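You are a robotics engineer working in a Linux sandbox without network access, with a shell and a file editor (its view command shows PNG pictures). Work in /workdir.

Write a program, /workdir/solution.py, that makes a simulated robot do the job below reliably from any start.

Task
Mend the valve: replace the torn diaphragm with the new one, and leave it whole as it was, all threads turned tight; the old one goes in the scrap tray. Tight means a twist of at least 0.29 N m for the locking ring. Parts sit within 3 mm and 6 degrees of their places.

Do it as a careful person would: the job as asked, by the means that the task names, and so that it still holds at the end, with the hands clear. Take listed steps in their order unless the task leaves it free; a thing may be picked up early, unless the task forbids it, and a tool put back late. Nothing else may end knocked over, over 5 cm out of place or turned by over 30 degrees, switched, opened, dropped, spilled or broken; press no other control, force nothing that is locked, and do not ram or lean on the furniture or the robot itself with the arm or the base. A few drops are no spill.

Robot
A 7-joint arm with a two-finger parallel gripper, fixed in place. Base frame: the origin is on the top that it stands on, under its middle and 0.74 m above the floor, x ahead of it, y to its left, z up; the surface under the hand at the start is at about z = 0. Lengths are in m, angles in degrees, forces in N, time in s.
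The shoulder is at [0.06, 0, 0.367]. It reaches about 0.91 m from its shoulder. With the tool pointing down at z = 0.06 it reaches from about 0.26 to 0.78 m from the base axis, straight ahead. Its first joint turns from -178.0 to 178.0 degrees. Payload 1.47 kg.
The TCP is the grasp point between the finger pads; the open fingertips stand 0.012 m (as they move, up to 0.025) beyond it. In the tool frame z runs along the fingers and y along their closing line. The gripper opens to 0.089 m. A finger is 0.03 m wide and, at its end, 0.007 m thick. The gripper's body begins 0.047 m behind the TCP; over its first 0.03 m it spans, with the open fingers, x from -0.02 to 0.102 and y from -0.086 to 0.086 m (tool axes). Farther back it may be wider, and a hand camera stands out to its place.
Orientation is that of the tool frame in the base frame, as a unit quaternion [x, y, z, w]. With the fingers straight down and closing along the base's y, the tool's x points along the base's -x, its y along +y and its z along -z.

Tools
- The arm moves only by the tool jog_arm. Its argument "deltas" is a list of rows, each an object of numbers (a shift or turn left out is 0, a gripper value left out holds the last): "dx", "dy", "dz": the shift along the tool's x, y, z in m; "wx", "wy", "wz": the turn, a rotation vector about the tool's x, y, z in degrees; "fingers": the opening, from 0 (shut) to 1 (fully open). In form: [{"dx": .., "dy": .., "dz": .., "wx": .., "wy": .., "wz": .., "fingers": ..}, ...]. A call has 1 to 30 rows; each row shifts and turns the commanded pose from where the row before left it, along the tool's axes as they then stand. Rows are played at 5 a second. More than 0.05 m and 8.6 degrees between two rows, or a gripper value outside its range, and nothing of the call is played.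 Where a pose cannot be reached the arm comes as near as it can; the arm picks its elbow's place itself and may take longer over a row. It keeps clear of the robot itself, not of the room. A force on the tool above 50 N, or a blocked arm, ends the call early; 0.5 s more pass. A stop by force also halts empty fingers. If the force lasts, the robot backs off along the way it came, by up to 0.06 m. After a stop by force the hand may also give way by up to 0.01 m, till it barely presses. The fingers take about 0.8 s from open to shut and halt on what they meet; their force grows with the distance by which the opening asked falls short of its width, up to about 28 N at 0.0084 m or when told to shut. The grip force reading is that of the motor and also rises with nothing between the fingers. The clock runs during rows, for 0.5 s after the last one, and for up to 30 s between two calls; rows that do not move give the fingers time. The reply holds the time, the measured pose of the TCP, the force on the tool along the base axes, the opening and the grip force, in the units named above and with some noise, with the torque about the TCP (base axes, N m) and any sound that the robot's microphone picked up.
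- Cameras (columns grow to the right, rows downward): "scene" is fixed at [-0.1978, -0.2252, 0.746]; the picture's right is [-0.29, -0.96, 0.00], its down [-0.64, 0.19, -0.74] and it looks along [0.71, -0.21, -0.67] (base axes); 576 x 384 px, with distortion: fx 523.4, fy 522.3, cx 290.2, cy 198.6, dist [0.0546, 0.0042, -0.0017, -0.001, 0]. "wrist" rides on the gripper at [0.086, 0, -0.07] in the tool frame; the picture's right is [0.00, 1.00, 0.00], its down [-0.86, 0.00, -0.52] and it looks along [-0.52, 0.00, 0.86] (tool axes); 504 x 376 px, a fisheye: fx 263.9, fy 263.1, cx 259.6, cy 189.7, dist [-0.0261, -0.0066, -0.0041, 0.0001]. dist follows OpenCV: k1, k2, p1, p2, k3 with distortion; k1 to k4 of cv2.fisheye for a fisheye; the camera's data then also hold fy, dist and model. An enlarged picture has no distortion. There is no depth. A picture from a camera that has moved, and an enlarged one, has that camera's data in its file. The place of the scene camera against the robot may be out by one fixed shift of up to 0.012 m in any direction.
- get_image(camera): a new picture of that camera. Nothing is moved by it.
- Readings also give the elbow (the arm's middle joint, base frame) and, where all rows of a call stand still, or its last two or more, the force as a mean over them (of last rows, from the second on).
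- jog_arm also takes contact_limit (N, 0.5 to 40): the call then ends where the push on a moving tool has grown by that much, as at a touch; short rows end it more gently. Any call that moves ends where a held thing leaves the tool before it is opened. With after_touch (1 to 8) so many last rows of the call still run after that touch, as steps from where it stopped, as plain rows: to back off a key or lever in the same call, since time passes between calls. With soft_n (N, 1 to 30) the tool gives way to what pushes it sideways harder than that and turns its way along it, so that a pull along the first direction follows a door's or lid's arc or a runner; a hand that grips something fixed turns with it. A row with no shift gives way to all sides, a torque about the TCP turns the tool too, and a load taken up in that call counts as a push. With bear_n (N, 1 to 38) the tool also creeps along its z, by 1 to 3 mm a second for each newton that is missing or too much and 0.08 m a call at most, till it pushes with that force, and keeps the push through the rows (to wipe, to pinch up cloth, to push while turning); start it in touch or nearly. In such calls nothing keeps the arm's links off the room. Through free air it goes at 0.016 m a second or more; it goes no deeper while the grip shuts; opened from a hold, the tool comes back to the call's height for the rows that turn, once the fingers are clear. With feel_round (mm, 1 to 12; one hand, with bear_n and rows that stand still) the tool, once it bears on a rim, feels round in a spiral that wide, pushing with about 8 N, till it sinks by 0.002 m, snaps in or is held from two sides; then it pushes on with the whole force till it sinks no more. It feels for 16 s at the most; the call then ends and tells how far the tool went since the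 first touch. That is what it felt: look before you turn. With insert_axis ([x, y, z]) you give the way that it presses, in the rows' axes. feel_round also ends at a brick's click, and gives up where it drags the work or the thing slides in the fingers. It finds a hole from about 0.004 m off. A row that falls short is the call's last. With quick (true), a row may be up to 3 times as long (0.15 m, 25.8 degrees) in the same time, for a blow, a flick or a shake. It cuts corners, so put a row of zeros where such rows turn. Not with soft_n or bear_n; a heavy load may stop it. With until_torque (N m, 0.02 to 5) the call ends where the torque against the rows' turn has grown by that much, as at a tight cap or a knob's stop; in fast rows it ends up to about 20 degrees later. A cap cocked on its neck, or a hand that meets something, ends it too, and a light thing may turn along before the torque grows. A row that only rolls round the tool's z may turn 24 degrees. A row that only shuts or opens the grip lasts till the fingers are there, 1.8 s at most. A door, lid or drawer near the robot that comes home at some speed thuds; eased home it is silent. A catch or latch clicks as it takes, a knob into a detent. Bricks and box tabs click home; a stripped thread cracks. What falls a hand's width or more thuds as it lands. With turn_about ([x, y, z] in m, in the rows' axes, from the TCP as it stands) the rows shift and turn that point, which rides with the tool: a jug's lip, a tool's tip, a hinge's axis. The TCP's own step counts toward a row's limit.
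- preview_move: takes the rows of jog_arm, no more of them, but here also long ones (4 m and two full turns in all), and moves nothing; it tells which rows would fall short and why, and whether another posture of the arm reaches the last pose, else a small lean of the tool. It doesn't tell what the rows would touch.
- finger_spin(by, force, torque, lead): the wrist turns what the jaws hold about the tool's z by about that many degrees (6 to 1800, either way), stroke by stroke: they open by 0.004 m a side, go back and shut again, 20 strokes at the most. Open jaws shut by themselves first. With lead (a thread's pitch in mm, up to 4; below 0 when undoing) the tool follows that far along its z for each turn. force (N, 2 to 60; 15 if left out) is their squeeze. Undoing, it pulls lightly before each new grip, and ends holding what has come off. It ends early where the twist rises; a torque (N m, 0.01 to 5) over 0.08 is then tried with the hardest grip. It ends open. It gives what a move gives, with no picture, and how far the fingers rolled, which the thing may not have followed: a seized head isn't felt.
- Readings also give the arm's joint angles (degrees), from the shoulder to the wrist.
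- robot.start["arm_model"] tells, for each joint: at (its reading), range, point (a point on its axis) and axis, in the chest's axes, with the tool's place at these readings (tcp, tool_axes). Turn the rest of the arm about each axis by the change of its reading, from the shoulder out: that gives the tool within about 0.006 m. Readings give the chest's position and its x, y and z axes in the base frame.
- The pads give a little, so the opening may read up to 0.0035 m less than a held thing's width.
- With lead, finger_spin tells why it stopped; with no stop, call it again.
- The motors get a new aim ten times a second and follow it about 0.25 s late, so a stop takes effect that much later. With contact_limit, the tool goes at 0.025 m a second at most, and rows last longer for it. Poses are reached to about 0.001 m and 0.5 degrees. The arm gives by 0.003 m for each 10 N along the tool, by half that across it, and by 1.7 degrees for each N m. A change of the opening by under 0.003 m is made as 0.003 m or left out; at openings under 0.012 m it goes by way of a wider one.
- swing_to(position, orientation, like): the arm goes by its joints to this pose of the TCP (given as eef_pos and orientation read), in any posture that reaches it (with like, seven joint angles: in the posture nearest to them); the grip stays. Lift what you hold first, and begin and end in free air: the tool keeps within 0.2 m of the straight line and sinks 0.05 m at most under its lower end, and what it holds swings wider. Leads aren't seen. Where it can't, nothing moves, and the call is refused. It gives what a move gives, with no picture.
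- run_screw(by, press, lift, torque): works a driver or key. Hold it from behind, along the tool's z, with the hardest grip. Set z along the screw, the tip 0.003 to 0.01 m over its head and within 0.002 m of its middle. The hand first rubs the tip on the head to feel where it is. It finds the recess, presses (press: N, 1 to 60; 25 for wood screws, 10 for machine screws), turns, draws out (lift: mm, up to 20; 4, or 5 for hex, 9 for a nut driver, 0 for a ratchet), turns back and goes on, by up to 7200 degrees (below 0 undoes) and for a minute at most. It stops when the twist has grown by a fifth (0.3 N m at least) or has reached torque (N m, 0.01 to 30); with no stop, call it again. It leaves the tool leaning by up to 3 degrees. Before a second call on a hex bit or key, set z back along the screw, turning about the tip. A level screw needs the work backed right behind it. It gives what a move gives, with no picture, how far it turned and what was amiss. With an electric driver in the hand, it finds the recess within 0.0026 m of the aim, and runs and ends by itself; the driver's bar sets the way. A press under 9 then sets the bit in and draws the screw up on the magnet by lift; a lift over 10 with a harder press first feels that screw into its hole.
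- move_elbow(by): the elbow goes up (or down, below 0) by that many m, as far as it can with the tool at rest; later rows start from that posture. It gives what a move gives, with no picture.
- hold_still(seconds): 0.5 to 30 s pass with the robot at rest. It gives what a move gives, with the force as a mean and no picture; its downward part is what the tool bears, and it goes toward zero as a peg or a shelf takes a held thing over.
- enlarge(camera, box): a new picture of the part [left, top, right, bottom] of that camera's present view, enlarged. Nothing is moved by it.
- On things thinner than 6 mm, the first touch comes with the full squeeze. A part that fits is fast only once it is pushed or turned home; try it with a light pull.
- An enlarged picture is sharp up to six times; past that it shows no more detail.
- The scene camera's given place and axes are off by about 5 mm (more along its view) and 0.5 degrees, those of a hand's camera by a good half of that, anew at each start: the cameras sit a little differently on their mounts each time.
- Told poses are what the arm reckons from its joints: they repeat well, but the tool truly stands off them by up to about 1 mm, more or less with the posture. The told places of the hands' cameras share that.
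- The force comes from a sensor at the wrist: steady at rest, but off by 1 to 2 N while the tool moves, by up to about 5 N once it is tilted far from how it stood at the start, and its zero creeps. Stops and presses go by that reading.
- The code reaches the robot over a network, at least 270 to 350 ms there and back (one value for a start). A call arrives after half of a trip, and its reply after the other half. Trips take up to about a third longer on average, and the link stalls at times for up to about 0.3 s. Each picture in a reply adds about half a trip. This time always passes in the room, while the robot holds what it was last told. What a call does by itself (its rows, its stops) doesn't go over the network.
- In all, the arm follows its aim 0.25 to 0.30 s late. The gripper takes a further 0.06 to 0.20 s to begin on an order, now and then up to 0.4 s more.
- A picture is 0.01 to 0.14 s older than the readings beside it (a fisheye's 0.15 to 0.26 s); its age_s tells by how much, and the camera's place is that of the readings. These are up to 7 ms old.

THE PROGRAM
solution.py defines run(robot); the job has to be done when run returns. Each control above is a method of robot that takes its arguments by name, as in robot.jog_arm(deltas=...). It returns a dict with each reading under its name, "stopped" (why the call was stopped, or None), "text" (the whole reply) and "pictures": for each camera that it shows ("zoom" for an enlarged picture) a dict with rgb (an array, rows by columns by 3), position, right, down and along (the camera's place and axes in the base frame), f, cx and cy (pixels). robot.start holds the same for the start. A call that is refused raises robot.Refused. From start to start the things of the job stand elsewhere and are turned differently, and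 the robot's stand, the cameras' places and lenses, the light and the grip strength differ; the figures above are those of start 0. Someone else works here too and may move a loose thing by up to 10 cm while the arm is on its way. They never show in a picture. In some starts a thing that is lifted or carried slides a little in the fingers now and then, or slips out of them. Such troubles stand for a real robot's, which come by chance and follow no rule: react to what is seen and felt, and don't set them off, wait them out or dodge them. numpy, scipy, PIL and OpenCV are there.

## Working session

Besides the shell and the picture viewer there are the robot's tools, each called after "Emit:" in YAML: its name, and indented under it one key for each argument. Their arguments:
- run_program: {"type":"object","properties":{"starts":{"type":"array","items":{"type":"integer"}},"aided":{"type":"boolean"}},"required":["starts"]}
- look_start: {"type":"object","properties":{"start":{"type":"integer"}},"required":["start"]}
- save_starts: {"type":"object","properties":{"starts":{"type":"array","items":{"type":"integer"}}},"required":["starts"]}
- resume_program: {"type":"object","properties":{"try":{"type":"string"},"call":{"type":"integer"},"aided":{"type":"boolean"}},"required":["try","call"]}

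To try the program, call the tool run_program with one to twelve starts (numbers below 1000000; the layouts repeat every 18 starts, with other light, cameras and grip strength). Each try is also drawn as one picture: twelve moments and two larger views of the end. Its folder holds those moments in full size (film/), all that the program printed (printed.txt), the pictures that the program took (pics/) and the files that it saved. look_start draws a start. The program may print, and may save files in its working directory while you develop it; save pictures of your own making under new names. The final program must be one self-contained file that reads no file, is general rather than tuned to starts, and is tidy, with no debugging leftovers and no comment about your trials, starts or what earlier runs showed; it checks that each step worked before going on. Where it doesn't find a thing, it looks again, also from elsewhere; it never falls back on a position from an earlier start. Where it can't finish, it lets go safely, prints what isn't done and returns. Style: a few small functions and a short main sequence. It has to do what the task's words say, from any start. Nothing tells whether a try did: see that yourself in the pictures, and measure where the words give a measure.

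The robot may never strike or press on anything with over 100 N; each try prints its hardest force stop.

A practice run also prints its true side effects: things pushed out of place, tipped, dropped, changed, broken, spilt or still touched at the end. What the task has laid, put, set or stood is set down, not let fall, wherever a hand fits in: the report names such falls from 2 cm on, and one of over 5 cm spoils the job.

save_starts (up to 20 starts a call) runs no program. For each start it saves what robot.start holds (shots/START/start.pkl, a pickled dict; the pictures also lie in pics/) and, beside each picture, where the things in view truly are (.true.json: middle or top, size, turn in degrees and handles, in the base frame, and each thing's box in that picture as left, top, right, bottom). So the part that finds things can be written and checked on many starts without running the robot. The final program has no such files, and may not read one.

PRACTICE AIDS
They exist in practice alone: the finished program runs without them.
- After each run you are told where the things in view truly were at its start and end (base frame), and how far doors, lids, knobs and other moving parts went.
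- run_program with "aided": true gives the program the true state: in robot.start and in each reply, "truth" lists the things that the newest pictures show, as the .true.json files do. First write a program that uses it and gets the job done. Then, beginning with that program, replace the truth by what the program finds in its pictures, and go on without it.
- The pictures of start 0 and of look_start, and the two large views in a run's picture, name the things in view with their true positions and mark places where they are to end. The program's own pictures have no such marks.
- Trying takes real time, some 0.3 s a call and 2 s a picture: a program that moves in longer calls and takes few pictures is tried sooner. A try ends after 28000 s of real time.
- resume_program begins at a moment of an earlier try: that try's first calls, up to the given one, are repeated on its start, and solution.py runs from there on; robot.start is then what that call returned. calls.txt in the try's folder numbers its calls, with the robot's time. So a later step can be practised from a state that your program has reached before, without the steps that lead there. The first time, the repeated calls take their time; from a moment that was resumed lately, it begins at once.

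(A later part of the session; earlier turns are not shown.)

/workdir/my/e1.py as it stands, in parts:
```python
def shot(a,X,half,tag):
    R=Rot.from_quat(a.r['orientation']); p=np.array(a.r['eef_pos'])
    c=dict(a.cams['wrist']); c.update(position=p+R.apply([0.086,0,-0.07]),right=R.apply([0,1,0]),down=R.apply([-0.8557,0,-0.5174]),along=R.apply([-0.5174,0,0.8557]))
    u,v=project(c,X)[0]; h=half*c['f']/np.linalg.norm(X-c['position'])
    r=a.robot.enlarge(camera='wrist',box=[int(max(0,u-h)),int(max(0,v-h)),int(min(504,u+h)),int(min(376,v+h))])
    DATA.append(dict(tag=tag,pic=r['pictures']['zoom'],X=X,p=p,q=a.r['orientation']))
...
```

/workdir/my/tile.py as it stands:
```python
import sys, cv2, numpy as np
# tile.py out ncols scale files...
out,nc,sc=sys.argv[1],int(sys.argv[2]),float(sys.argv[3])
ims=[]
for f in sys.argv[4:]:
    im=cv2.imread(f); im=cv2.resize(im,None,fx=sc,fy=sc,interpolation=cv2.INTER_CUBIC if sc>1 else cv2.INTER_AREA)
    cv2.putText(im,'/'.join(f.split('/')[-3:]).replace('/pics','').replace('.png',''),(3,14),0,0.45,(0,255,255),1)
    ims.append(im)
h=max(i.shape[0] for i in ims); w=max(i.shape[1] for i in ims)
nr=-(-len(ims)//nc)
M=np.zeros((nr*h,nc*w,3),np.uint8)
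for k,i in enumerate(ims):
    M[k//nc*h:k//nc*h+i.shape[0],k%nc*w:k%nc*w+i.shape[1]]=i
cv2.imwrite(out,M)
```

View /workdir/my/t.png

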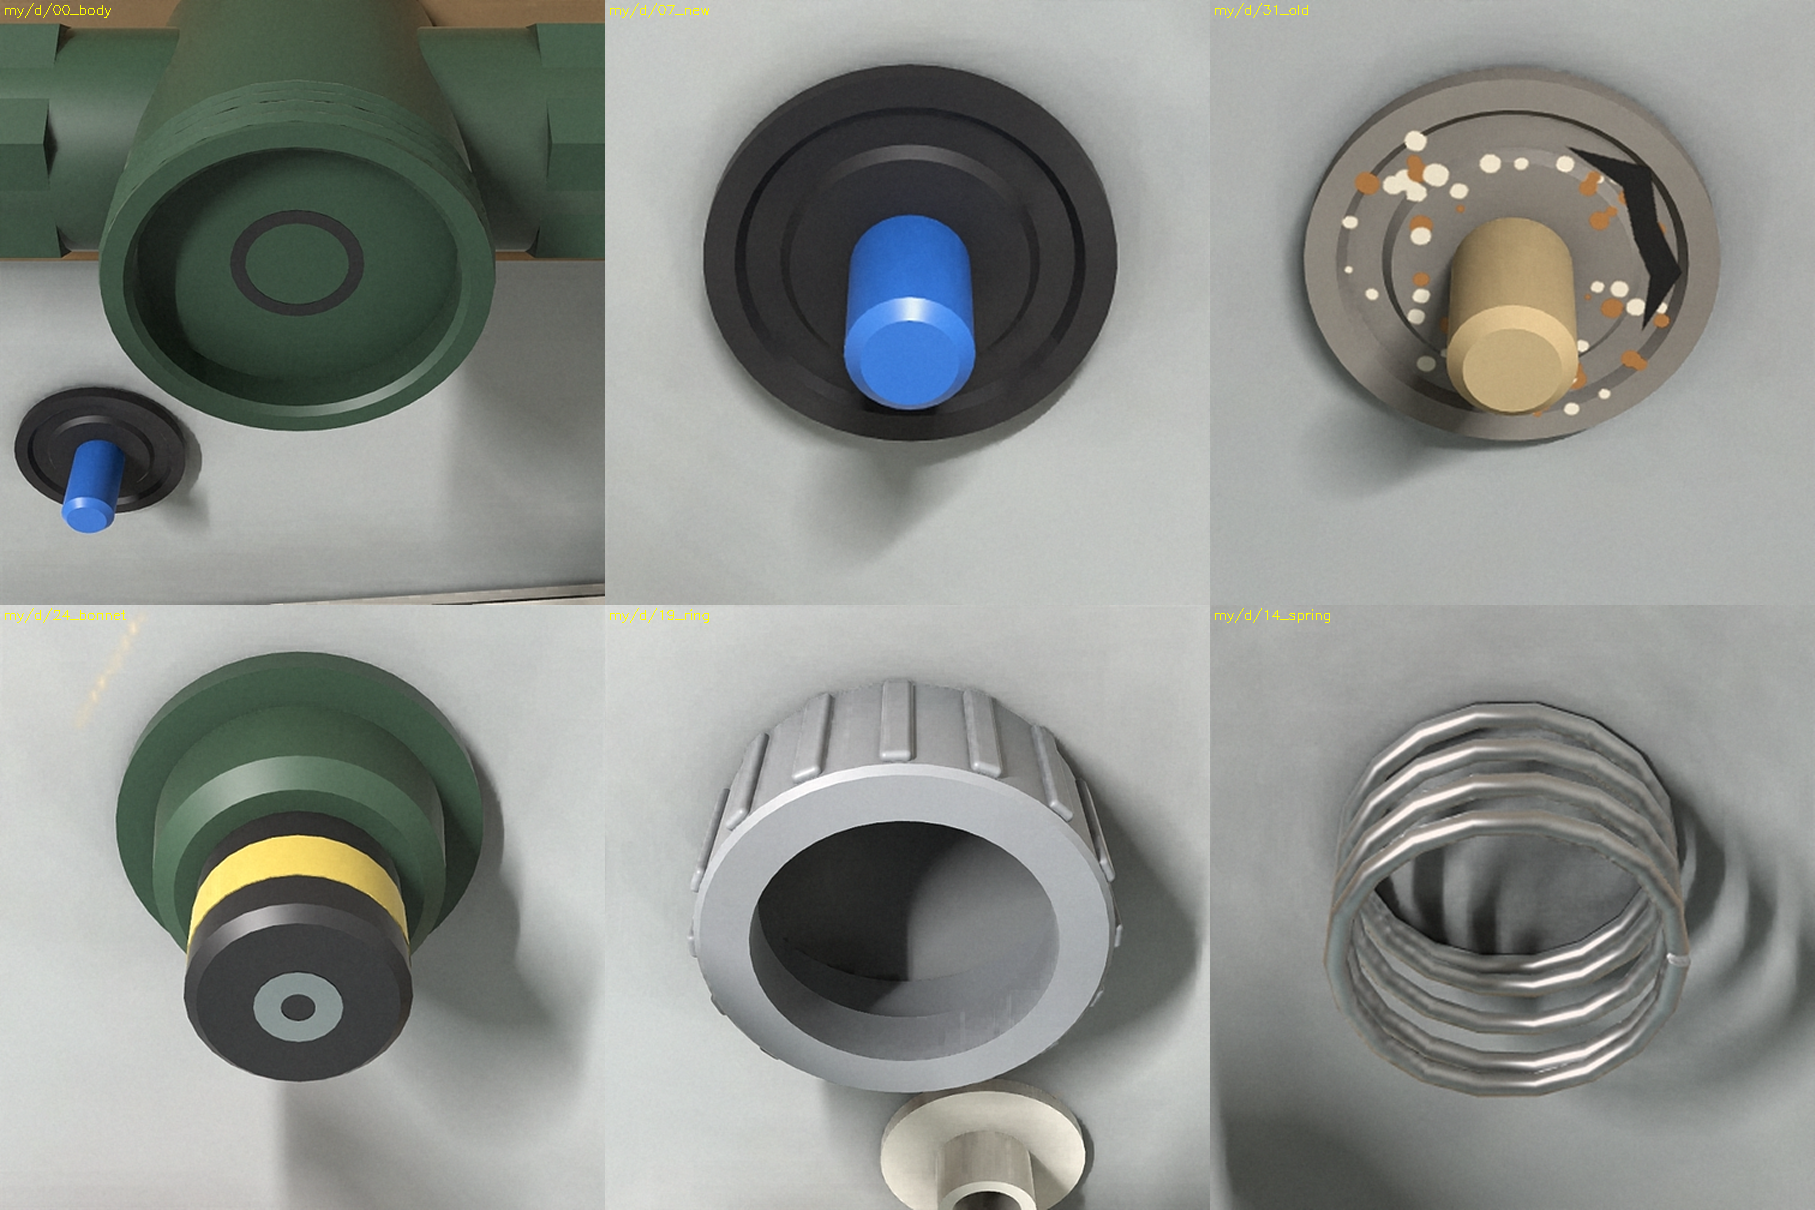

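```bash
cd /workdir && cat > my/vis.py <<'E'
import cv2
import numpy as np
from scipy.spatial.transform import Rotation as Rot

MM = 0.001
UP = np.array([0.0, 0.0, 1.0])


def unit(v):
    return v / np.maximum(np.linalg.norm(v, axis=-1, keepdims=True), 1e-12)


class Pose:
    """Where a part's foot is and how the part is turned."""

    def __init__(self, foot, rot=None):
        self.foot = np.array(foot, float)
        self.rot = Rot.identity() if rot is None else rot

    @property
    def axis(self):
        return self.rot.apply(UP)

    @property
    def tilt(self):
        return np.degrees(np.arccos(np.clip(self.axis[2], -1, 1)))

    def world(self, points):
        return points @ self.rot.as_matrix().T + self.foot

    def local(self, points):
        return (points - self.foot) @ self.rot.as_matrix()


class Turned:
    """A body of revolution, given by closed sections of (radius, height) in mm."""
    spins = 1

    def __init__(self, *sections):
        self.sections = [np.array(s, float) for s in sections]
        self.radius, self.height = np.vstack(self.sections).max(0) * MM
        solid = np.zeros((1200, 400), np.uint8)
        for s in self.sections:
            cv2.fillPoly(solid, [np.round(s * 10 + [0, 500]).astype(np.int32)], 1)
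        self.solid = cv2.erode(solid, np.ones((5, 5))) > 0

    def holds(self, p):
        r = np.minimum(np.hypot(p[..., 0], p[..., 1]) * 1e4, 399).astype(int)
        return self.solid[np.clip(p[..., 2] * 1e4 + 500, 0, 1199).astype(int), r]

    def edges(self, eye, gap, ids=False):
        """Points and directions of the rims and of the flanks' outlines."""
        points, along, who = [], [], []
        far, bearing = np.hypot(*eye[:2]), np.arctan2(eye[1], eye[0])
        k=0
        for s in self.sections:
            for j,((r, z), (r1, z1)) in enumerate(zip(s * MM, np.roll(s, -1, 0) * MM)):
                a = np.linspace(0, 2 * np.pi, int(2 * np.pi * r / gap), endpoint=False)
                points.append(np.c_[r * np.cos(a), r * np.sin(a), np.full_like(a, z)])
                along.append(np.c_[-np.sin(a), np.cos(a), 0 * a])
                who+= [(k+j,k+j,0)]*len(a)
                if min(r, r1) > 0 and abs(z1 - z) > gap:
                    c = (r + (r1 - r) * (eye[2] - z) / (z1 - z)) / far
                    for b in (bearing + np.arccos(c) * np.array([-1, 1]) if abs(c) < 1 else []):
                        ends = np.array([[r * np.cos(b), r * np.sin(b), z], [r1 * np.cos(b), r1 * np.sin(b), z1]])
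                        t = (np.arange(0.5, abs(z1 - z) / gap - 0.4) * gap / abs(z1 - z))[:, None]
                        points.append(ends[0] + t * (ends[1] - ends[0]))
                        along.append(0 * t + unit(ends[1] - ends[0]))
                        who+=[(k+j,k+(j+1)%len(s),x) for x in t[:,0]]
            k+=len(s)
        self.who=np.array(who)
        return np.vstack(points), np.vstack(along)


class View:
    """A picture with its camera; mount is the camera's shift and turn off its told place."""

    def __init__(self, picture, mount):
        self.picture = picture
        axes = np.array([picture['right'], picture['down'], picture['along']]).T
        self.eye = picture['position'] + axes @ mount[:3]
        self.axes = axes @ Rot.from_rotvec(mount[3:]).as_matrix()
        self.rgb = cv2.GaussianBlur(picture['rgb'].astype(np.float32), (0, 0), 0.8)

    def project(self, points):
        p, q = self.picture, (points - self.eye) @ self.axes
        xy = q[..., :2] / np.maximum(q[..., 2:], 1e-3)
        if p.get('model') == 'fisheye':
            t = np.arctan2(np.linalg.norm(q[..., :2], axis=-1, keepdims=True), q[..., 2:])
            xy = unit(q[..., :2]) * t * np.polyval([*p['dist'][::-1], 1], t * t)
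        return (xy * [p['f'], p.get('fy', p['f'])] + [p['cx'], p['cy']]).astype(np.float32)

    def sample(self, image, points):
        return cv2.remap(image, self.project(points), None, cv2.INTER_LINEAR)

    def shows(self, points):
        uv = self.project(points)
        return ((uv > 2) & (uv < np.array(self.rgb.shape[1::-1]) - 3)).all(-1)

    def pixel(self, point):
        """The size of a pixel at that point."""
        side = unit(np.cross(self.axes[:, 1], point - self.eye))
        return MM / np.linalg.norm(self.project(point + MM * side) - self.project(point))


def outline(view, shape, pose, others=(), gap=1.2 * MM):
    """The shape's edges that the camera can see: points and directions in the base frame."""
    points, along = shape.edges(pose.local(view.eye), gap)
    points, along = pose.world(points), along @ pose.rot.as_matrix().T
    rays = points[:, None] + unit(view.eye - points)[:, None] * (0.3 * MM * np.arange(1, 45) ** 1.45)[:, None]
    seen = np.ones(len(points), bool)
    for solid, place in [(shape, pose), *others]:
        seen &= ~solid.holds(place.local(rays)).any(1)
    outline.seen=seen
    return points[seen], along[seen]


def nearest_edges(view, points, along, reach):
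    """For each point, the direction across its edge, and how far that way the picture has an edge."""
    across = unit(np.cross(along, points - view.eye))
    step = view.pixel(points.mean(0)) * 0.7
    s = np.arange(-int(reach / step) - 2, int(reach / step) + 3) * step
    line = points[:, None] + across[:, None] * s[:, None]
    colour = sum(view.sample(view.rgb, line + along[:, None] * step * k) for k in (-2, 0, 2)) / 3
    slope = np.linalg.norm(colour[:, 2:] - colour[:, :-2], axis=2)
    a, b, c = slope[:, :-2], slope[:, 1:-1], slope[:, 2:]
    strength = b / (colour[:, 2:-2].mean(2) + 40)
    merit = (b >= a) & (b > c) & (strength > 0.03) & view.shows(points)[:, None]
    merit = merit * np.minimum(strength, 0.3) ** 0.7 * np.exp(-(s[2:-2] / reach) ** 2)
    pick = np.arange(len(points)), merit.argmax(1)
    offset = s[2:-2][pick[1]] + step * (c - a)[pick] / np.maximum(2 * (2 * b - a - c)[pick], 1e-6)
    return across, np.where(merit[pick] > 0, offset, 0), np.minimum(strength[pick] / 0.12, 1) * (merit[pick] > 0)


def coherence(view, blur):
    """A map of edge directions as doubled angles, about 1 long on any clear edge."""
    gx, gy = (cv2.Sobel(view.rgb, cv2.CV_32F, *d, scale=1 / 8) for d in ((1, 0), (0, 1)))
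    floor = (0.03 * (view.rgb.mean(2) + 40)) ** 2
    field = np.dstack([(gx * gx - gy * gy).sum(2), (2 * gx * gy).sum(2)])
    return cv2.GaussianBlur(field / ((gx * gx + gy * gy).sum(2) + floor)[..., None], (0, 0), blur)


def scores(view, field, shape, pose, shifts, others=(), gap=3 * MM):
    """How well the shape's edges match the picture at each shift from the pose."""
    points, along = outline(view, shape, pose, others, gap)
    t = unit(view.project(points + MM * along) - view.project(points))
    doubled = np.c_[t[:, 1] ** 2 - t[:, 0] ** 2, -2 * t[:, 0] * t[:, 1]]
    return (view.sample(field, points + shifts[:, None]) * doubled).sum((1, 2)) / max(len(points), 20)


def grid(half, step):
    s = np.arange(-round(half / step), round(half / step) + 1) * step
    return np.array([(x, y, 0) for x in s for y in s])
E
cat > my/bundle.py <<'E'
import sys; sys.path.insert(0,'my')
from vis import *
import pickle
D=pickle.load(open('runs/014_start13/data1.pkl','rb'))+pickle.load(open('runs/015_start13/data2.pkl','rb'))
prof=dict(
 body=[(0,-20),(25.5,-20),(25.5,6),(22.5,6),(21.5,5),(21.5,0),(9,0),(7,0),(0,0)],
 dia=[(0,0),(20.5,0),(20.5,4),(5.5,4),(5.5,21),(4.2,22),(0,22)],
 plate=[(6.3,0),(19,0),(19,3),(9,3),(9,14),(6.3,14)],
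 ring=[(26,0),(29,0),(29,23),(28,24),(21,24),(21,14),(26,14)],
 bonnet=[(0,0),(25.5,0),(25.5,4),(19.5,4),(19.5,16),(17,19),(13,19),(13,25),(13,34),(13,39.5),(11.7,41),(5.2,41),(2,41),(0,41)])
prof={k:np.array(v,float) for k,v in prof.items()}
items={'body':[('body',[.304,-.233,.066])],'new':[('dia',[.416,-.19,0])],'old':[('dia',[.454,-.533,0])],'plate':[('plate',[.3034,-.333,0])],
 'ring':[('ring',[.264,-.393,0])],'bonnet':[('bonnet',[.364,-.453,0])],'whole':[('bonnet',[.304,-.233,.072]),('ring',[.304,-.233,.062])]}
mount=np.zeros(6)
def draw(v,pts,col=(0,255,0),im=None):
    im=v.picture['rgb'][...,::-1].copy() if im is None else im
    for u in v.project(pts): cv2.circle(im,tuple(np.round(u*16).astype(int)),12,col,-1,cv2.LINE_AA,4)
    return im
if __name__=='__main__':
  for i,d in enumerate(D):
    if d['tag'] not in items: continue
    v=View(d['pic'],mount); n,X=items[d['tag']][0]; S=Turned(prof[n]); P=Pose(X)
    g=grid(0.008,0.0004); sc=scores(v,coherence(v,0.0003/v.pixel(P.foot)),S,P,g)
    b=g[sc.argmax()]; print(i,d['tag'],(b*1000).round(1),sc.max().round(2), (v.axes.T@b*1000).round(1))
    P.foot+=b
    cv2.imwrite(f'my/d/{i:02d}_{d["tag"]}.png',draw(v,outline(v,S,P)[0]))
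E
time python3 my/bundle.py
```

```text
0 body [-1.2 -0.8  0. ] 0.26 [ 0.3 -1.2 -0.7]
1 body [0.8 0.  0. ] 0.36 [-0.6  0.5  0.3]
2 body [-0.4 -1.2  0. ] 0.3 [ 0.8 -0.8 -0.5]
3 body [-1.2 -1.2  0. ] 0.29 [-1.4 -0.8 -0.5]
4 body [-2.4 -1.6  0. ] 0.24 [ 0.6 -2.4 -1.5]
5 new [-1.6 -2.   0. ] 0.43 [-0.3 -2.2 -1.3]
6 new [0. 0. 0.] 0.48 [0. 0. 0.]
7 new [-0.8 -0.8  0. ] 0.48 [ 0.8 -0.7 -0.4]
8 new [-1.6 -1.2  0. ] 0.44 [-1.2 -1.4 -0.8]
9 plate [-0.8 -0.8  0. ] 0.45 [-0.  -1.  -0.6]
10 plate [0.8 0.4 0. ] 0.51 [-0.3  0.7  0.4]
11 plate [-0.4 -0.4  0. ] 0.44 [ 0.5 -0.2 -0.1]
12 plate [-0.8 -0.4  0. ] 0.43 [-0.5 -0.6 -0.4]
13 plate [-1.2 -1.2  0. ] 0.45 [-0.  -1.5 -0.9]
19 ring [-0.8  0.   0. ] 0.31 [ 0.6 -0.5 -0.3]
20 ring [0.  0.4 0. ] 0.32 [0.3 0.2 0.1]
21 ring [-0.4 -1.2  0. ] 0.29 [ 0.8 -0.9 -0.5]
22 ring [-1.6  0.   0. ] 0.29 [-0.3 -1.3 -0.8]
23 ring [-1.2  0.   0. ] 0.3 [ 0.8 -0.7 -0.4]
24 bonnet [-0.8 -0.8  0. ] 0.35 [-0.  -1.  -0.6]
25 bonnet [0.4 0.4 0. ] 0.41 [0.  0.5 0.3]
26 bonnet [-0.4 -0.4  0. ] 0.39 [ 0.5 -0.2 -0.1]
27 bonnet [-0.4 -0.8  0. ] 0.39 [-0.9 -0.2 -0.1]
28 bonnet [-0.8 -0.8  0. ] 0.35 [-0.  -1.  -0.6]
29 old [-0.4 -1.2  0. ] 0.37 [-0.6 -1.  -0.6]
30 old [0.4 0.  0. ] 0.37 [-0.3  0.2  0.1]
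31 old [-0.4 -0.4  0. ] 0.43 [ 0.5 -0.2 -0.1]
32 old [-0.4 -1.2  0. ] 0.39 [-1.3 -0.2 -0.1]
33 old [-0.8 -1.2  0. ] 0.35 [-0.3 -1.2 -0.7]
34 whole [-0.8 -1.2  0. ] 0.34 [-0.3 -1.2 -0.7]
35 whole [1.2 0.  0. ] 0.39 [-0.8  0.7  0.4]
36 whole [ 0.4 -0.8  0. ] 0.35 [-0.1 -0.8 -0.5]
37 whole [ 0.4 -0.4  0. ] 0.34 [ 0.3 -0.4 -0.3]
38 whole [-0.8 -0.4  0. ] 0.31 [-0.6 -0.6 -0.3]
39 whole [0.4 0.  0. ] 0.44 [-0.3  0.2  0.1]
40 whole [1.2 0.8 0. ] 0.36 [-0.3  1.2  0.7]
real	0m2.172s
user	0m2.142s
sys	0m0.216s
```

```bash
cd /workdir && cat > my/bundle2.py <<'E'
exec(open('my/bundle.py').read().split("if __name__")[0])
from scipy.optimize import least_squares
# parameters: mount, per-tag xy, per-tag z (prior), profile entries
tags=list(items); pos={t:np.array(items[t][0][1],float) for t in tags}
mount=np.array([0,-0.0003,0.002,0,0,0.]); mount=np.zeros(6)
names=list(prof); off={}; n=6+3*len(tags)
for k in names: off[k]=n; n+=prof[k].size
prof0={k:v.copy() for k,v in prof.items()}
z0={t:pos[t][2] for t in tags}
for it,reach in enumerate([2,2,1.6,1.3,1,1,.8,.7,.6,.5,.5,.4,.4,.4]):
    reach*=MM; A=[];B=[];W=[]; stat={}
    S={k:Turned(prof[k]) for k in names}
    for i,d in enumerate(D):
        t=d['tag']
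        if t not in items: continue
        v=View(d['pic'],mount); im=None
        P=[(S[k],Pose(pos[t]+np.array(X)-items[t][0][1])) for k,X in items[t]]
        for j,(k,X) in enumerate(items[t]):
            pts,al=outline(v,*P[j],[q for m,q in enumerate(P) if m!=j]); who=S[k].who[outline.seen]
            N,o,w=nearest_edges(v,pts,al,reach)
            J=np.zeros((len(pts),n))
            J[:,:3]=-N@v.axes; J[:,3:6]=-np.cross(pts-v.eye,N)@v.axes
            ti=6+3*tags.index(t); J[:,ti:ti+3]=N
            rad=unit((pts-P[j][1].foot)*[1,1,0]); r=np.arange(len(pts))
            for col,wt in ((0,1-who[:,2]),(1,who[:,2])):
                c=off[k]+2*who[:,col].astype(int)
                J[r,c]+=wt*(N*rad).sum(1); J[r,c+1]+=wt*N[:,2]
            A.append(J);B.append(o);W.append(w)
            for q,oo,ww in zip(who,o,w): stat.setdefault((k,int(q[0]),int(q[1])),[]).append((oo,ww))
            if it==13:
                ok=(w>0.3)&(abs(o)<0.00025); im=draw(v,pts[ok],im=im); im=draw(v,pts[~ok],(0,0,255),im)
                cv2.imwrite(f'my/d/{i:02d}_{t}.png',im)
    A=np.vstack(A);B=np.concatenate(B);W=np.concatenate(W)
    Pr=np.zeros(n); pb=np.zeros(n); Pr[:3]=1e-3;Pr[3:6]=1e-5
    for t in tags: ti=6+3*tags.index(t); Pr[ti:ti+2]=1e-3; Pr[ti+2]=20 if it>3 else 1e4; pb[ti+2]=z0[t]-pos[t][2]
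    ex=[];eb=[]
    for k in names:
        Pr[off[k]:off[k]+prof[k].size]=0.3 if it>3 else 1e4; pb[off[k]:off[k]+prof[k].size]=(prof0[k]-prof[k]).ravel()*MM
        p=prof0[k]; m=len(p)
        for a in range(m):
            b=(a+1)%m
            for c in (0,1):
                if p[a,c]==p[b,c]: e=np.zeros(n); e[off[k]+2*a+c]=100; e[off[k]+2*b+c]=-100; ex.append(e); eb.append(0)
            if p[a,1]==0 or p[a,1]==p[:,1].max(): Pr[off[k]+2*a+1]=1e5
            if p[a,0]==0: Pr[off[k]+2*a]=1e6
    ex=np.array(ex); x=np.zeros(n)
    for _ in range(6):
        w=W/(1+((B-A@x)/(reach*0.3))**2)**2
        x=np.linalg.solve((A.T*w)@A+np.diag(Pr)+ex.T@ex,(A.T*w)@B+Pr*pb)
    mount+=x[:6]
    for t in tags: ti=6+3*tags.index(t); pos[t]+=x[ti:ti+3]
    for k in names: prof[k]+=x[off[k]:off[k]+prof[k].size].reshape(-1,2)*1000; prof[k][prof0[k][:,0]==0,0]=0
    print(it,(mount[:3]*1000).round(2),np.degrees(mount[3:]).round(2),np.median(abs(B[W>0.3]))*1000)
for t in tags: print(t,(pos[t]*1000).round(2))
for k in names:
    print(k,[tuple(map(float,p)) for p in prof[k].round(2)])
    print('   ',[(a,b,len(s),round(float(np.mean([(abs(o)<0.0002)*w for o,w in s])),2)) for (kk,a,b),s in sorted(stat.items()) if kk==k])
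pickle.dump(mount,open('my/mount13.pkl','wb'))
E
time python3 my/bundle2.py; python3 my/tile.py my/t.png 4 0.9 my/d/{00_body,01_body,07_new,31_old,24_bonnet,25_bonnet,19_ring,20_ring,09_plate,10_plate,34_whole,35_whole}.png
```

```text
0 [ 0.65  0.04 -2.5 ] [-0.04 -0.17  0.04] 0.5531234892259818
1 [ 0.89  0.29 -2.98] [ 0.06 -0.23  0.06] 0.30742134413230815
2 [ 0.95  0.41 -3.11] [ 0.11 -0.24  0.05] 0.2643562365847174
3 [ 0.96  0.45 -3.17] [ 0.12 -0.24  0.05] 0.24482970184180886
4 [ 0.89  0.5  -2.83] [ 0.14 -0.23  0.04] 0.22366546454577474
5 [ 0.85  0.5  -2.78] [ 0.14 -0.22  0.04] 0.10963822023768444
6 [ 0.84  0.5  -2.77] [ 0.13 -0.22  0.04] 0.09748502725415165
7 [ 0.83  0.49 -2.76] [ 0.13 -0.21  0.04] 0.09231521653418895
8 [ 0.82  0.49 -2.74] [ 0.13 -0.21  0.03] 0.08810378494672477
9 [ 0.81  0.48 -2.73] [ 0.12 -0.21  0.03] 0.08313555736094713
10 [ 0.8   0.49 -2.71] [ 0.12 -0.21  0.03] 0.0795026462583337
11 [ 0.79  0.48 -2.7 ] [ 0.12 -0.2   0.02] 0.07436889605116903
12 [ 0.79  0.48 -2.7 ] [ 0.12 -0.2   0.02] 0.07221565465442836
13 [ 0.79  0.48 -2.69] [ 0.12 -0.2   0.02] 0.07202895358204842
body [ 303.37 -233.7    65.94]
new [ 4.1517e+02 -1.9088e+02 -1.0000e-02]
old [ 4.5346e+02 -5.3354e+02  2.0000e-02]
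plate [ 3.0276e+02 -3.3323e+02  4.0000e-02]
ring [ 2.6330e+02 -3.9326e+02  4.0000e-02]
bonnet [ 3.6331e+02 -4.5342e+02  7.0000e-02]
whole [ 303.77 -233.49   71.91]
body [(0.0, -19.98), (25.31, -19.98), (25.31, 6.0), (22.38, 6.0), (21.39, 4.45), (21.39, -0.0), (9.02, 0.0), (6.86, 0.0), (0.0, 0.0)]
    [(1, 1, 233, 0.18), (1, 2, 168, 0.4), (2, 2, 660, 0.57), (3, 3, 585, 0.63), (3, 4, 2, 0.85), (4, 4, 555, 0.65), (4, 5, 24, 0.7), (5, 5, 366, 0.44), (6, 6, 235, 0.73), (7, 7, 175, 0.72)]
dia [(0.0, -0.0), (20.56, 0.0), (20.57, 3.93), (5.99, 3.93), (5.99, 20.43), (4.49, 22.0), (0.0, 22.0)]
    [(1, 1, 337, 0.55), (1, 2, 42, 0.53), (2, 2, 953, 0.72), (3, 3, 141, 0.75), (3, 4, 234, 0.76), (4, 4, 279, 0.83), (4, 5, 2, 1.0), (5, 5, 207, 0.68)]
plate [(6.31, 0.0), (19.4, 0.0), (19.41, 3.04), (8.99, 3.04), (8.99, 14.0), (6.31, 14.0)]
    [(0, 0, 51, 0.25), (1, 1, 211, 0.82), (1, 2, 16, 1.0), (2, 2, 495, 0.85), (3, 3, 113, 0.55), (3, 4, 90, 0.93), (4, 4, 235, 0.77), (5, 0, 36, 0.61), (5, 5, 165, 0.87)]
ring [(26.78, 0.0), (28.52, -0.0), (28.51, 22.96), (27.5, 24.0), (20.88, 24.0), (20.89, 15.02), (26.78, 15.01)]
    [(0, 0, 190, 0.2), (1, 1, 572, 0.49), (1, 2, 342, 0.68), (2, 2, 1657, 0.76), (3, 3, 1604, 0.74), (4, 4, 1171, 0.9), (4, 5, 74, 0.78), (5, 5, 585, 0.55)]
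bonnet [(0.0, -0.0), (25.38, -0.0), (25.38, 4.82), (19.52, 4.82), (19.51, 14.62), (15.95, 19.97), (12.96, 19.97), (12.97, 25.53), (12.96, 33.9), (12.96, 39.42), (11.44, 41.0), (5.0, 41.0), (1.91, 41.0), (0.0, 41.0)]
    [(1, 1, 230, 0.8), (1, 2, 32, 0.84), (2, 2, 539, 0.74), (3, 3, 255, 0.19), (3, 4, 144, 0.45), (4, 4, 972, 0.43), (4, 5, 2, 1.0), (5, 5, 689, 0.74), (6, 6, 332, 0.67), (6, 7, 88, 0.8), (7, 7, 335, 0.77), (7, 8, 168, 0.68), (8, 8, 344, 0.85), (8, 9, 96, 0.86), (9, 9, 800, 0.8), (9, 10, 6, 0.67), (10, 10, 708, 0.68), (11, 11, 312, 0.81), (12, 12, 120, 0.82)]
real	0m4.840s
user	0m6.953s
sys	0m0.164s
```

View /workdir/my/t.png

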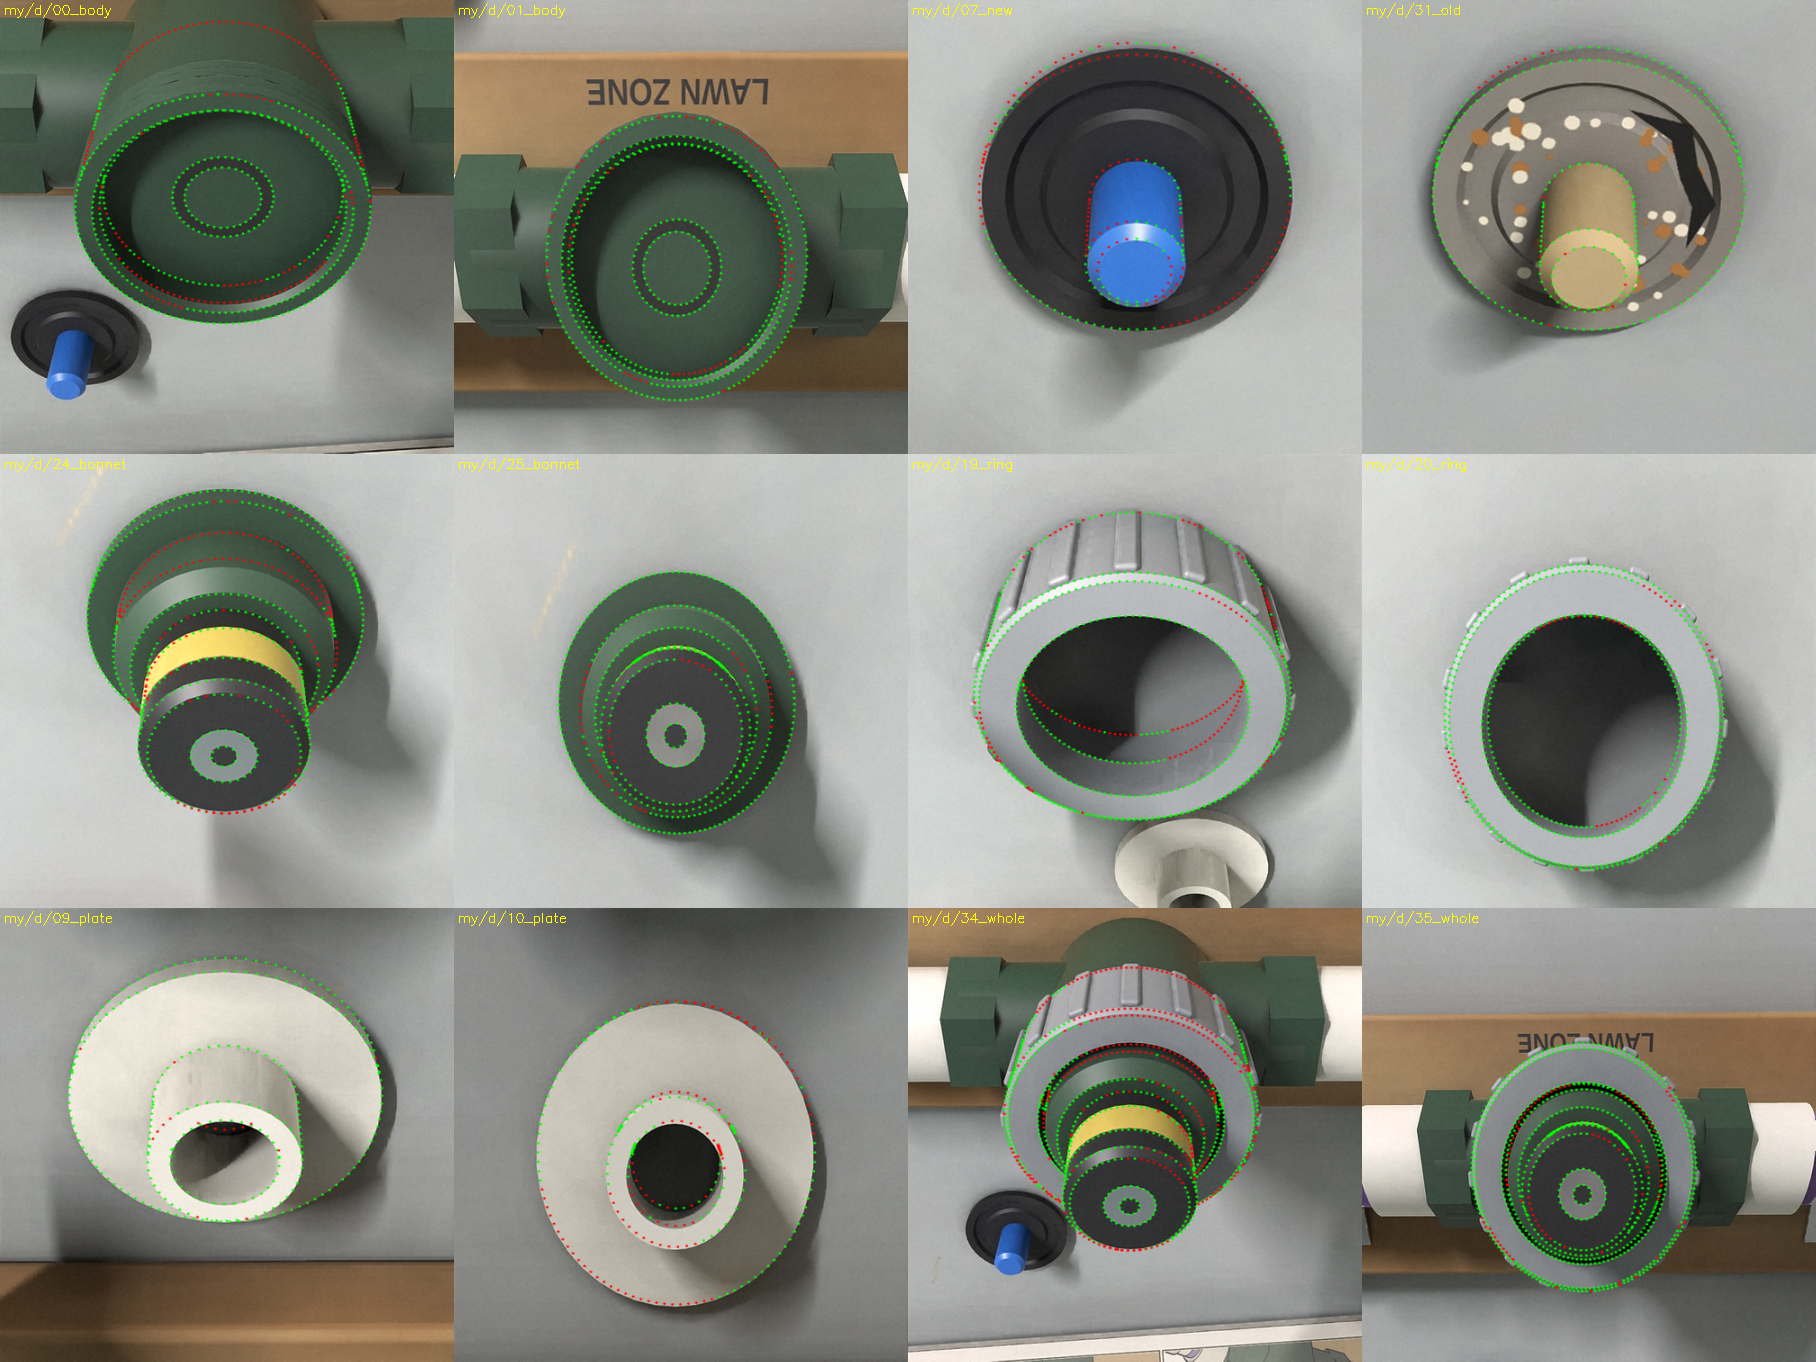

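```bash
cd /workdir && python3 - <<'E'
s=open('my/bundle.py').read()
s=s.replace("(25.5,4),(19.5,4),(19.5,16),(17,19),(13,19),(13,25),(13,34),(13,39.5),(11.7,41),(5.2,41),(2,41)","(25.4,5),(19.5,5),(19.5,17),(16,20),(13,20),(13,25.5),(13,34),(13,39.5),(11.5,41),(5,41),(2,41)").replace("bonnet=[(0,0),(25.5,0)","bonnet=[(0,0),(25.4,0)")
s=s.replace("(5.5,4),(5.5,21),(4.2,22)","(6,4),(6,20.5),(4.5,22)").replace("(19,0),(19,3)","(19.4,0),(19.4,3)").replace("(29,0),(29,23),(28,24),(21,24),(21,14),(26,14)","(28.5,0),(28.5,23),(27.5,24),(21,24),(21,15),(26,15)").replace("(21.5,5)","(21.5,4.5)")
open('my/bundle.py','w').write(s)
s=open('my/bundle2.py').read()
s=s.replace("mount=np.zeros(6)\n","mount=pickle.load(open('my/mount13.pkl','rb'))\n")
s=s.replace("prof0={k","vo=n; n+=3*len(D); dv=np.zeros((len(D),3))\nprof0={k")
s=s.replace("Pose(pos[t]+np.array(X)","Pose(dv[i]+pos[t]+np.array(X)").replace("J[:,ti:ti+3]=N\n","J[:,ti:ti+3]=N; J[:,vo+3*i:vo+3*i+3]=N\n")
s=s.replace("    ex=[];eb=[]","    Pr[vo:]=1.0; pb[vo:]=-dv.ravel()\n    ex=[];eb=[]").replace("    mount+=x[:6]","    mount+=x[:6]; dv+=x[vo:].reshape(-1,3)").replace("=0.3 if it>3","=0.1 if it>3").replace("[2,2,1.6,1.3,1,1,.8","[1.2,1,1,.8,.8,.8,.8")
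s+="\nfor i,d in enumerate(D): print(i,d['tag'],(dv[i]*1000).round(2),end=' | ')\n"
open('my/bundle2.py','w').write(s)
E
python3 my/bundle2.py | tail -20; python3 my/tile.py my/t.png 4 0.9 my/d/{00_body,07_new,24_bonnet,34_whole}.png
```

```text
12 [ 0.8   0.22 -2.82] [ 0.03 -0.21  0.05] 0.02201492588937981
13 [ 0.8   0.21 -2.82] [ 0.03 -0.21  0.05] 0.022015189642843325
body [ 303.27 -233.76   65.98]
new [ 4.1509e+02 -1.9085e+02 -2.0000e-02]
old [ 4.5345e+02 -5.3369e+02  3.0000e-02]
plate [ 302.86 -333.2    -0.  ]
ring [ 263.19 -393.22    0.  ]
bonnet [ 3.6328e+02 -4.5355e+02  1.0000e-02]
whole [ 303.77 -233.51   71.99]
body [(0.0, -19.92), (25.32, -19.92), (25.32, 6.0), (22.39, 6.0), (21.38, 4.95), (21.38, -0.0), (9.02, 0.0), (6.87, 0.0), (0.0, -0.0)]
    [(1, 1, 233, 0.2), (1, 2, 168, 0.48), (2, 2, 660, 0.79), (3, 3, 585, 0.81), (4, 4, 555, 0.82), (4, 5, 28, 0.71), (5, 5, 366, 0.55), (6, 6, 235, 1.0), (7, 7, 175, 1.0)]
dia [(0.0, -0.0), (20.55, 0.0), (20.56, 3.98), (6.0, 3.98), (6.0, 20.43), (4.48, 22.0), (0.0, 22.0)]
    [(1, 1, 337, 0.6), (1, 2, 42, 0.82), (2, 2, 953, 0.9), (3, 3, 143, 0.94), (3, 4, 234, 0.98), (4, 4, 279, 0.98), (4, 5, 2, 1.0), (5, 5, 207, 0.84)]
plate [(6.32, 0.0), (19.45, 0.0), (19.45, 3.0), (9.0, 3.0), (9.0, 14.0), (6.32, 14.0)]
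    [(0, 0, 51, 0.52), (1, 1, 224, 0.91), (1, 2, 16, 1.0), (2, 2, 495, 0.99), (3, 3, 114, 0.64), (3, 4, 90, 0.93), (4, 4, 235, 0.85), (5, 0, 36, 1.0), (5, 5, 165, 1.0)]
ring [(27.22, 0.0), (28.52, -0.0), (28.52, 22.96), (27.51, 24.0), (20.89, 24.0), (20.89, 15.07), (27.22, 15.07)]
    [(0, 0, 188, 0.31), (1, 1, 568, 0.58), (1, 2, 342, 0.66), (2, 2, 1661, 0.82), (3, 3, 1616, 0.8), (4, 4, 1171, 0.99), (4, 5, 74, 0.87), (5, 5, 601, 0.58)]
bonnet [(0.0, 0.0), (25.34, 0.0), (25.34, 5.01), (18.97, 5.01), (18.96, 17.0), (15.95, 20.02), (12.96, 20.02), (12.96, 25.54), (12.95, 33.88), (12.95, 39.42), (11.44, 41.0), (5.01, 41.0), (1.91, 41.0), (0.0, 41.0)]
    [(1, 1, 234, 0.93), (1, 2, 32, 0.96), (2, 2, 532, 0.89), (3, 3, 267, 0.11), (3, 4, 180, 0.42), (4, 4, 938, 0.86), (5, 5, 693, 0.81), (6, 6, 331, 0.8), (6, 7, 88, 0.83), (7, 7, 336, 0.86), (7, 8, 154, 0.51), (8, 8, 354, 0.93), (8, 9, 96, 0.74), (9, 9, 799, 0.88), (9, 10, 12, 1.0), (10, 10, 708, 0.74), (11, 11, 312, 0.93), (12, 12, 120, 0.93)]
0 body [ 0.04 -0.03  0.03] | 1 body [ 0.02 -0.14 -0.17] | 2 body [0.17 0.01 0.13] | 3 body [-0.07  0.3  -0.15] | 4 body [-0.17 -0.14 -0.23] | 5 new [ 0.14 -0.09 -0.08] | 6 new [ 0.02  0.09 -0.18] | 7 new [-0.19  0.22  0.02] | 8 new [ 0.02 -0.22 -0.22] | 9 plate [0.08 0.04 0.01] | 10 plate [ 0.21  0.04 -0.05] | 11 plate [-0.21 -0.06  0.09] | 12 plate [-0.08 -0.   -0.02] | 13 plate [-0.   -0.02 -0.05] | 14 spring [0. 0. 0.] | 15 spring [0. 0. 0.] | 16 spring [0. 0. 0.] | 17 spring [0. 0. 0.] | 18 spring [0. 0. 0.] | 19 ring [ 0.11 -0.08  0.03] | 20 ring [ 0.05 -0.1  -0.05] | 21 ring [-0.07 -0.   -0.06] | 22 ring [ 0.04 -0.02  0.12] | 23 ring [-0.13  0.19  0.  ] | 24 bonnet [-0.08 -0.1  -0.11] | 25 bonnet [-0.01  0.17  0.01] | 26 bonnet [0.06 0.07 0.11] | 27 bonnet [ 0.17 -0.11 -0.07] | 28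 bonnet [-0.13 -0.03  0.32] | 29 old [-0.13  0.04  0.02] | 30 old [-0.05  0.1   0.12] | 31 old [0.07 0.04 0.2 ] | 32 old [ 0.07 -0.33  0.37] | 33 old [ 0.04  0.15 -0.02] | 34 whole [-0.3  -0.18 -0.12] | 35 whole [-0.07  0.04 -0.26] | 36 whole [ 0.11 -0.05  0.05] | 37 whole [ 0.21 -0.07  0.15] | 38 whole [-0.12  0.05 -0.05] | 39 whole [0.13 0.06 0.12] | 40 whole [ 0.05  0.15 -0.01] | 
```

View /workdir/my/t.png

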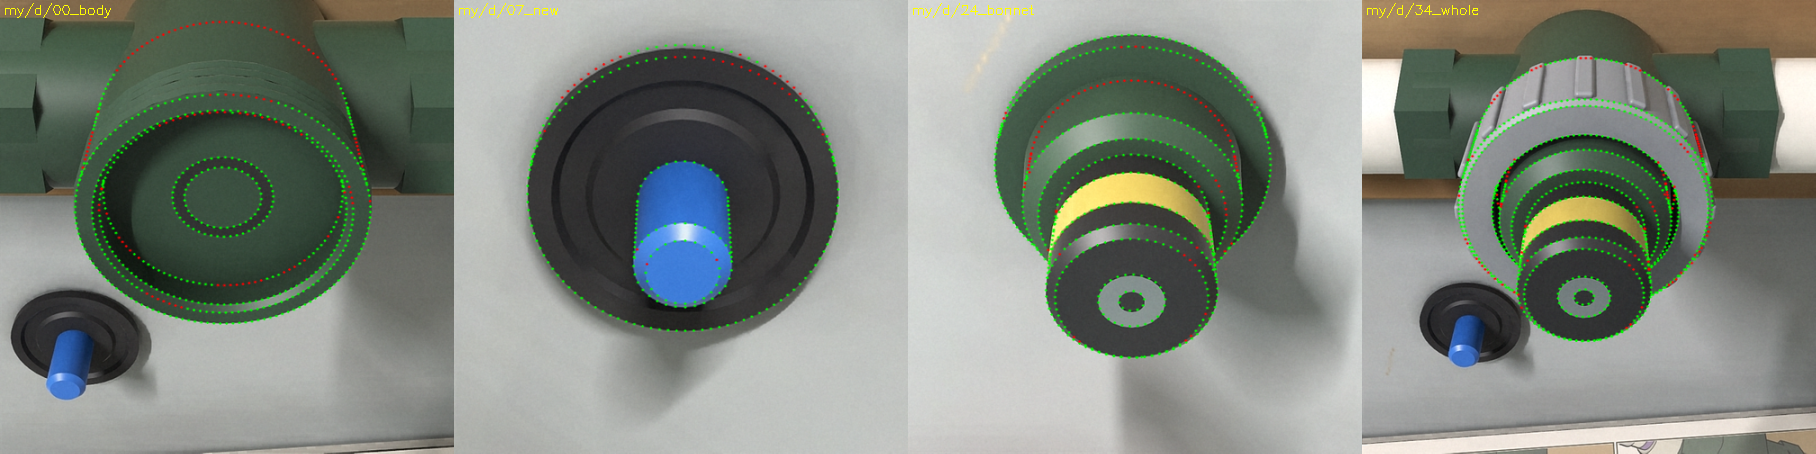

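```bash
cd /workdir && python3 - <<'E'
s=open('my/vis.py').read()
s=s.replace("(0.3 * MM * np.arange(1, 45) ** 1.45)[:, None]","np.arange(0.4, 60, 0.7)[:, None] * MM")
s+='''

class Coil:
    """A coil spring of round wire, sizes in mm."""
    spins = 8

    def __init__(self, radius, wire, turns, low, high):
        self.mid, self.wire, self.turns, self.low = radius * MM, wire * MM, turns, low * MM
        self.pitch = (high - low) * MM / turns
        self.radius, self.height = self.mid + self.wire, (high + low) * MM

    def holds(self, p):
        turn = np.arctan2(p[..., 1], p[..., 0]) / (2 * np.pi) % 1
        rise = (p[..., 2] - self.low) / self.pitch - turn
        off = (rise - np.clip(np.round(rise), 0, self.turns - 1)) * self.pitch
        return np.hypot(np.hypot(p[..., 0], p[..., 1]) - self.mid, off) < 0.8 * self.wire

    def edges(self, eye, gap):
        a = np.arange(0, 2 * np.pi * self.turns, gap / self.mid)
        line = np.c_[self.mid * np.cos(a), self.mid * np.sin(a), self.low + self.pitch * a / (2 * np.pi)]
        along = unit(np.gradient(line, axis=0))
        side = self.wire * unit(np.cross(along, line - eye))
        self.a=np.r_[a,a]; self.side=np.vstack([side,-side])
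        return np.vstack([line + side, line - side]), np.vstack([along, along])
'''
open('my/vis.py','w').write(s)
E
cat > my/coil.py <<'E'
exec(open('my/bundle.py').read().split("if __name__")[0])
mount=pickle.load(open('my/mount13.pkl','rb'))
par=np.array([11.6,0.8,0.8,13.2])
V=[View(d['pic'],mount) for d in D if d['tag']=='spring']
best=[]
S=Coil(par[0],par[1],4,*par[2:])
g=grid(0.003,0.0003); tot=0
F=[coherence(v,0.0002/v.pixel(np.array([.2035,-.3335,0]))) for v in V]
T=np.array([[scores(v,f,S,Pose([.2035,-.3335,0],Rot.from_euler('z',a,degrees=True)),g,gap=0.0015) for a in range(0,360,20)] for v,f in zip(V,F)])
for t in list(T)+[T.sum(0)]:
    a,k=np.unravel_index(t.argmax(),t.shape); print(a*20,g[k]*1000,t.max().round(2),t.max(1).round(2))
P=Pose(np.array([.2035,-.3335,0])+g[k],Rot.from_euler('z',a*20,degrees=True)); dv=np.zeros((5,3))
for it,reach in enumerate([.6,.5,.5,.4,.4,.3,.3,.3,.3,.3]):
    reach*=MM; S=Coil(par[0],par[1],4,*par[2:]); A=[];B=[];W=[]
    for i,v in enumerate(V):
        Q=Pose(P.foot+dv[i],P.rot); pts,al=outline(v,S,Q,gap=0.0008); a=S.a[outline.seen]/(8*np.pi); side=unit(S.side[outline.seen])@P.rot.as_matrix().T
        N,o,w=nearest_edges(v,pts,al,reach); J=np.zeros((len(pts),22))
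        J[:,:2]=N[:,:2]; J[:,2]=np.cross(pts-Q.foot,N)[:,2]; J[:,3]=(N*unit((pts-side*S.wire-Q.foot)*[1,1,0])).sum(1); J[:,4]=(N*side).sum(1); J[:,5]=N[:,2]*(1-a); J[:,6]=N[:,2]*a; J[:,7+3*i:10+3*i]=N
        A.append(J);B.append(o);W.append(w)
        ok=(w>0.3)&(abs(o)<0.00025); im=draw(v,pts[ok]); cv2.imwrite(f'my/d/{14+i}_spring.png',draw(v,pts[~ok],(0,0,255),im))
    A=np.vstack(A);B=np.concatenate(B);W=np.concatenate(W); x=np.zeros(22); Pr=np.r_[[1e-6]*7,[2]*15]; pb=np.r_[[0]*7,-dv.ravel()]
    for _ in range(6):
        w=W/(1+((B-A@x)/(reach*0.4))**2)**2; x=np.linalg.solve((A.T*w)@A+np.diag(Pr),(A.T*w)@B+Pr*pb)
    P=Pose(P.foot+[*x[:2],0],Rot.from_rotvec([0,0,x[2]])*P.rot); par+=x[3:7]*1000; dv+=x[7:].reshape(-1,3)
    print(par.round(2),(P.foot*1000).round(2),P.rot.as_rotvec(degrees=True)[2].round(1),np.median(abs(B[W>.3]))*1000)
print((dv*1000).round(2))
E
python3 my/coil.py;  python3 my/tile.py my/t.png 3 1.1 my/d/{14,15,17}_spring.png
```

```text
300 [-0.3  0.6  0. ] 0.53 [0.53 0.53 0.52 0.52 0.52 0.52 0.52 0.53 0.52 0.52 0.53 0.52 0.52 0.52
 0.52 0.53 0.53 0.53]
260 [0.6 1.2 0. ] 0.6 [0.58 0.58 0.58 0.58 0.58 0.58 0.58 0.58 0.59 0.59 0.59 0.59 0.59 0.6
 0.6  0.59 0.59 0.58]
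40 [0.3 0.3 0. ] 0.57 [0.57 0.57 0.57 0.57 0.56 0.56 0.56 0.56 0.56 0.55 0.56 0.55 0.55 0.55
 0.55 0.56 0.56 0.56]
340 [0.3 0.6 0. ] 0.57 [0.56 0.56 0.56 0.55 0.55 0.56 0.56 0.56 0.55 0.55 0.55 0.56 0.57 0.57
 0.56 0.56 0.57 0.57]
140 [-0.9  0.   0. ] 0.5 [0.49 0.5  0.49 0.48 0.5  0.49 0.49 0.5  0.49 0.49 0.49 0.49 0.49 0.49
 0.49 0.49 0.5  0.5 ]
320 [0.3 0.9 0. ] 2.68 [2.67 2.65 2.64 2.62 2.62 2.6  2.58 2.58 2.59 2.59 2.6  2.6  2.63 2.64
 2.64 2.66 2.68 2.67]
[11.55  0.8   0.84 13.2 ] [ 203.8 -332.6    0. ] -37.0 0.15403798533952795
[11.52  0.8   0.93 13.27] [ 203.77 -332.62    0.  ] -33.2 0.1358212693958194
[11.49  0.8   1.02 13.29] [ 203.74 -332.64    0.  ] -31.1 0.13082212080917088
[11.47  0.8   1.08 13.29] [ 203.73 -332.66    0.  ] -31.6 0.11276498526058276
[11.47  0.79  1.1  13.28] [ 203.72 -332.68    0.  ] -32.7 0.11289760004729033
[11.46  0.79  1.14 13.28] [ 203.72 -332.69    0.  ] -32.7 0.09812489406613167
[11.45  0.78  1.17 13.29] [ 203.72 -332.71    0.  ] -31.7 0.09813823362492258
[11.45  0.78  1.17 13.29] [ 203.72 -332.71    0.  ] -32.2 0.10040701454272494
[11.44  0.78  1.16 13.29] [ 203.72 -332.72    0.  ] -32.7 0.09925899212248623
[11.44  0.78  1.17 13.3 ] [ 203.73 -332.73    0.  ] -33.1 0.09881748337647878
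[[-0.08 -0.04 -0.07]
 [ 0.15  0.1  -0.03]
 [-0.17 -0.08 -0.01]
 [ 0.01  0.05  0.01]
 [ 0.1  -0.03  0.1 ]]
```

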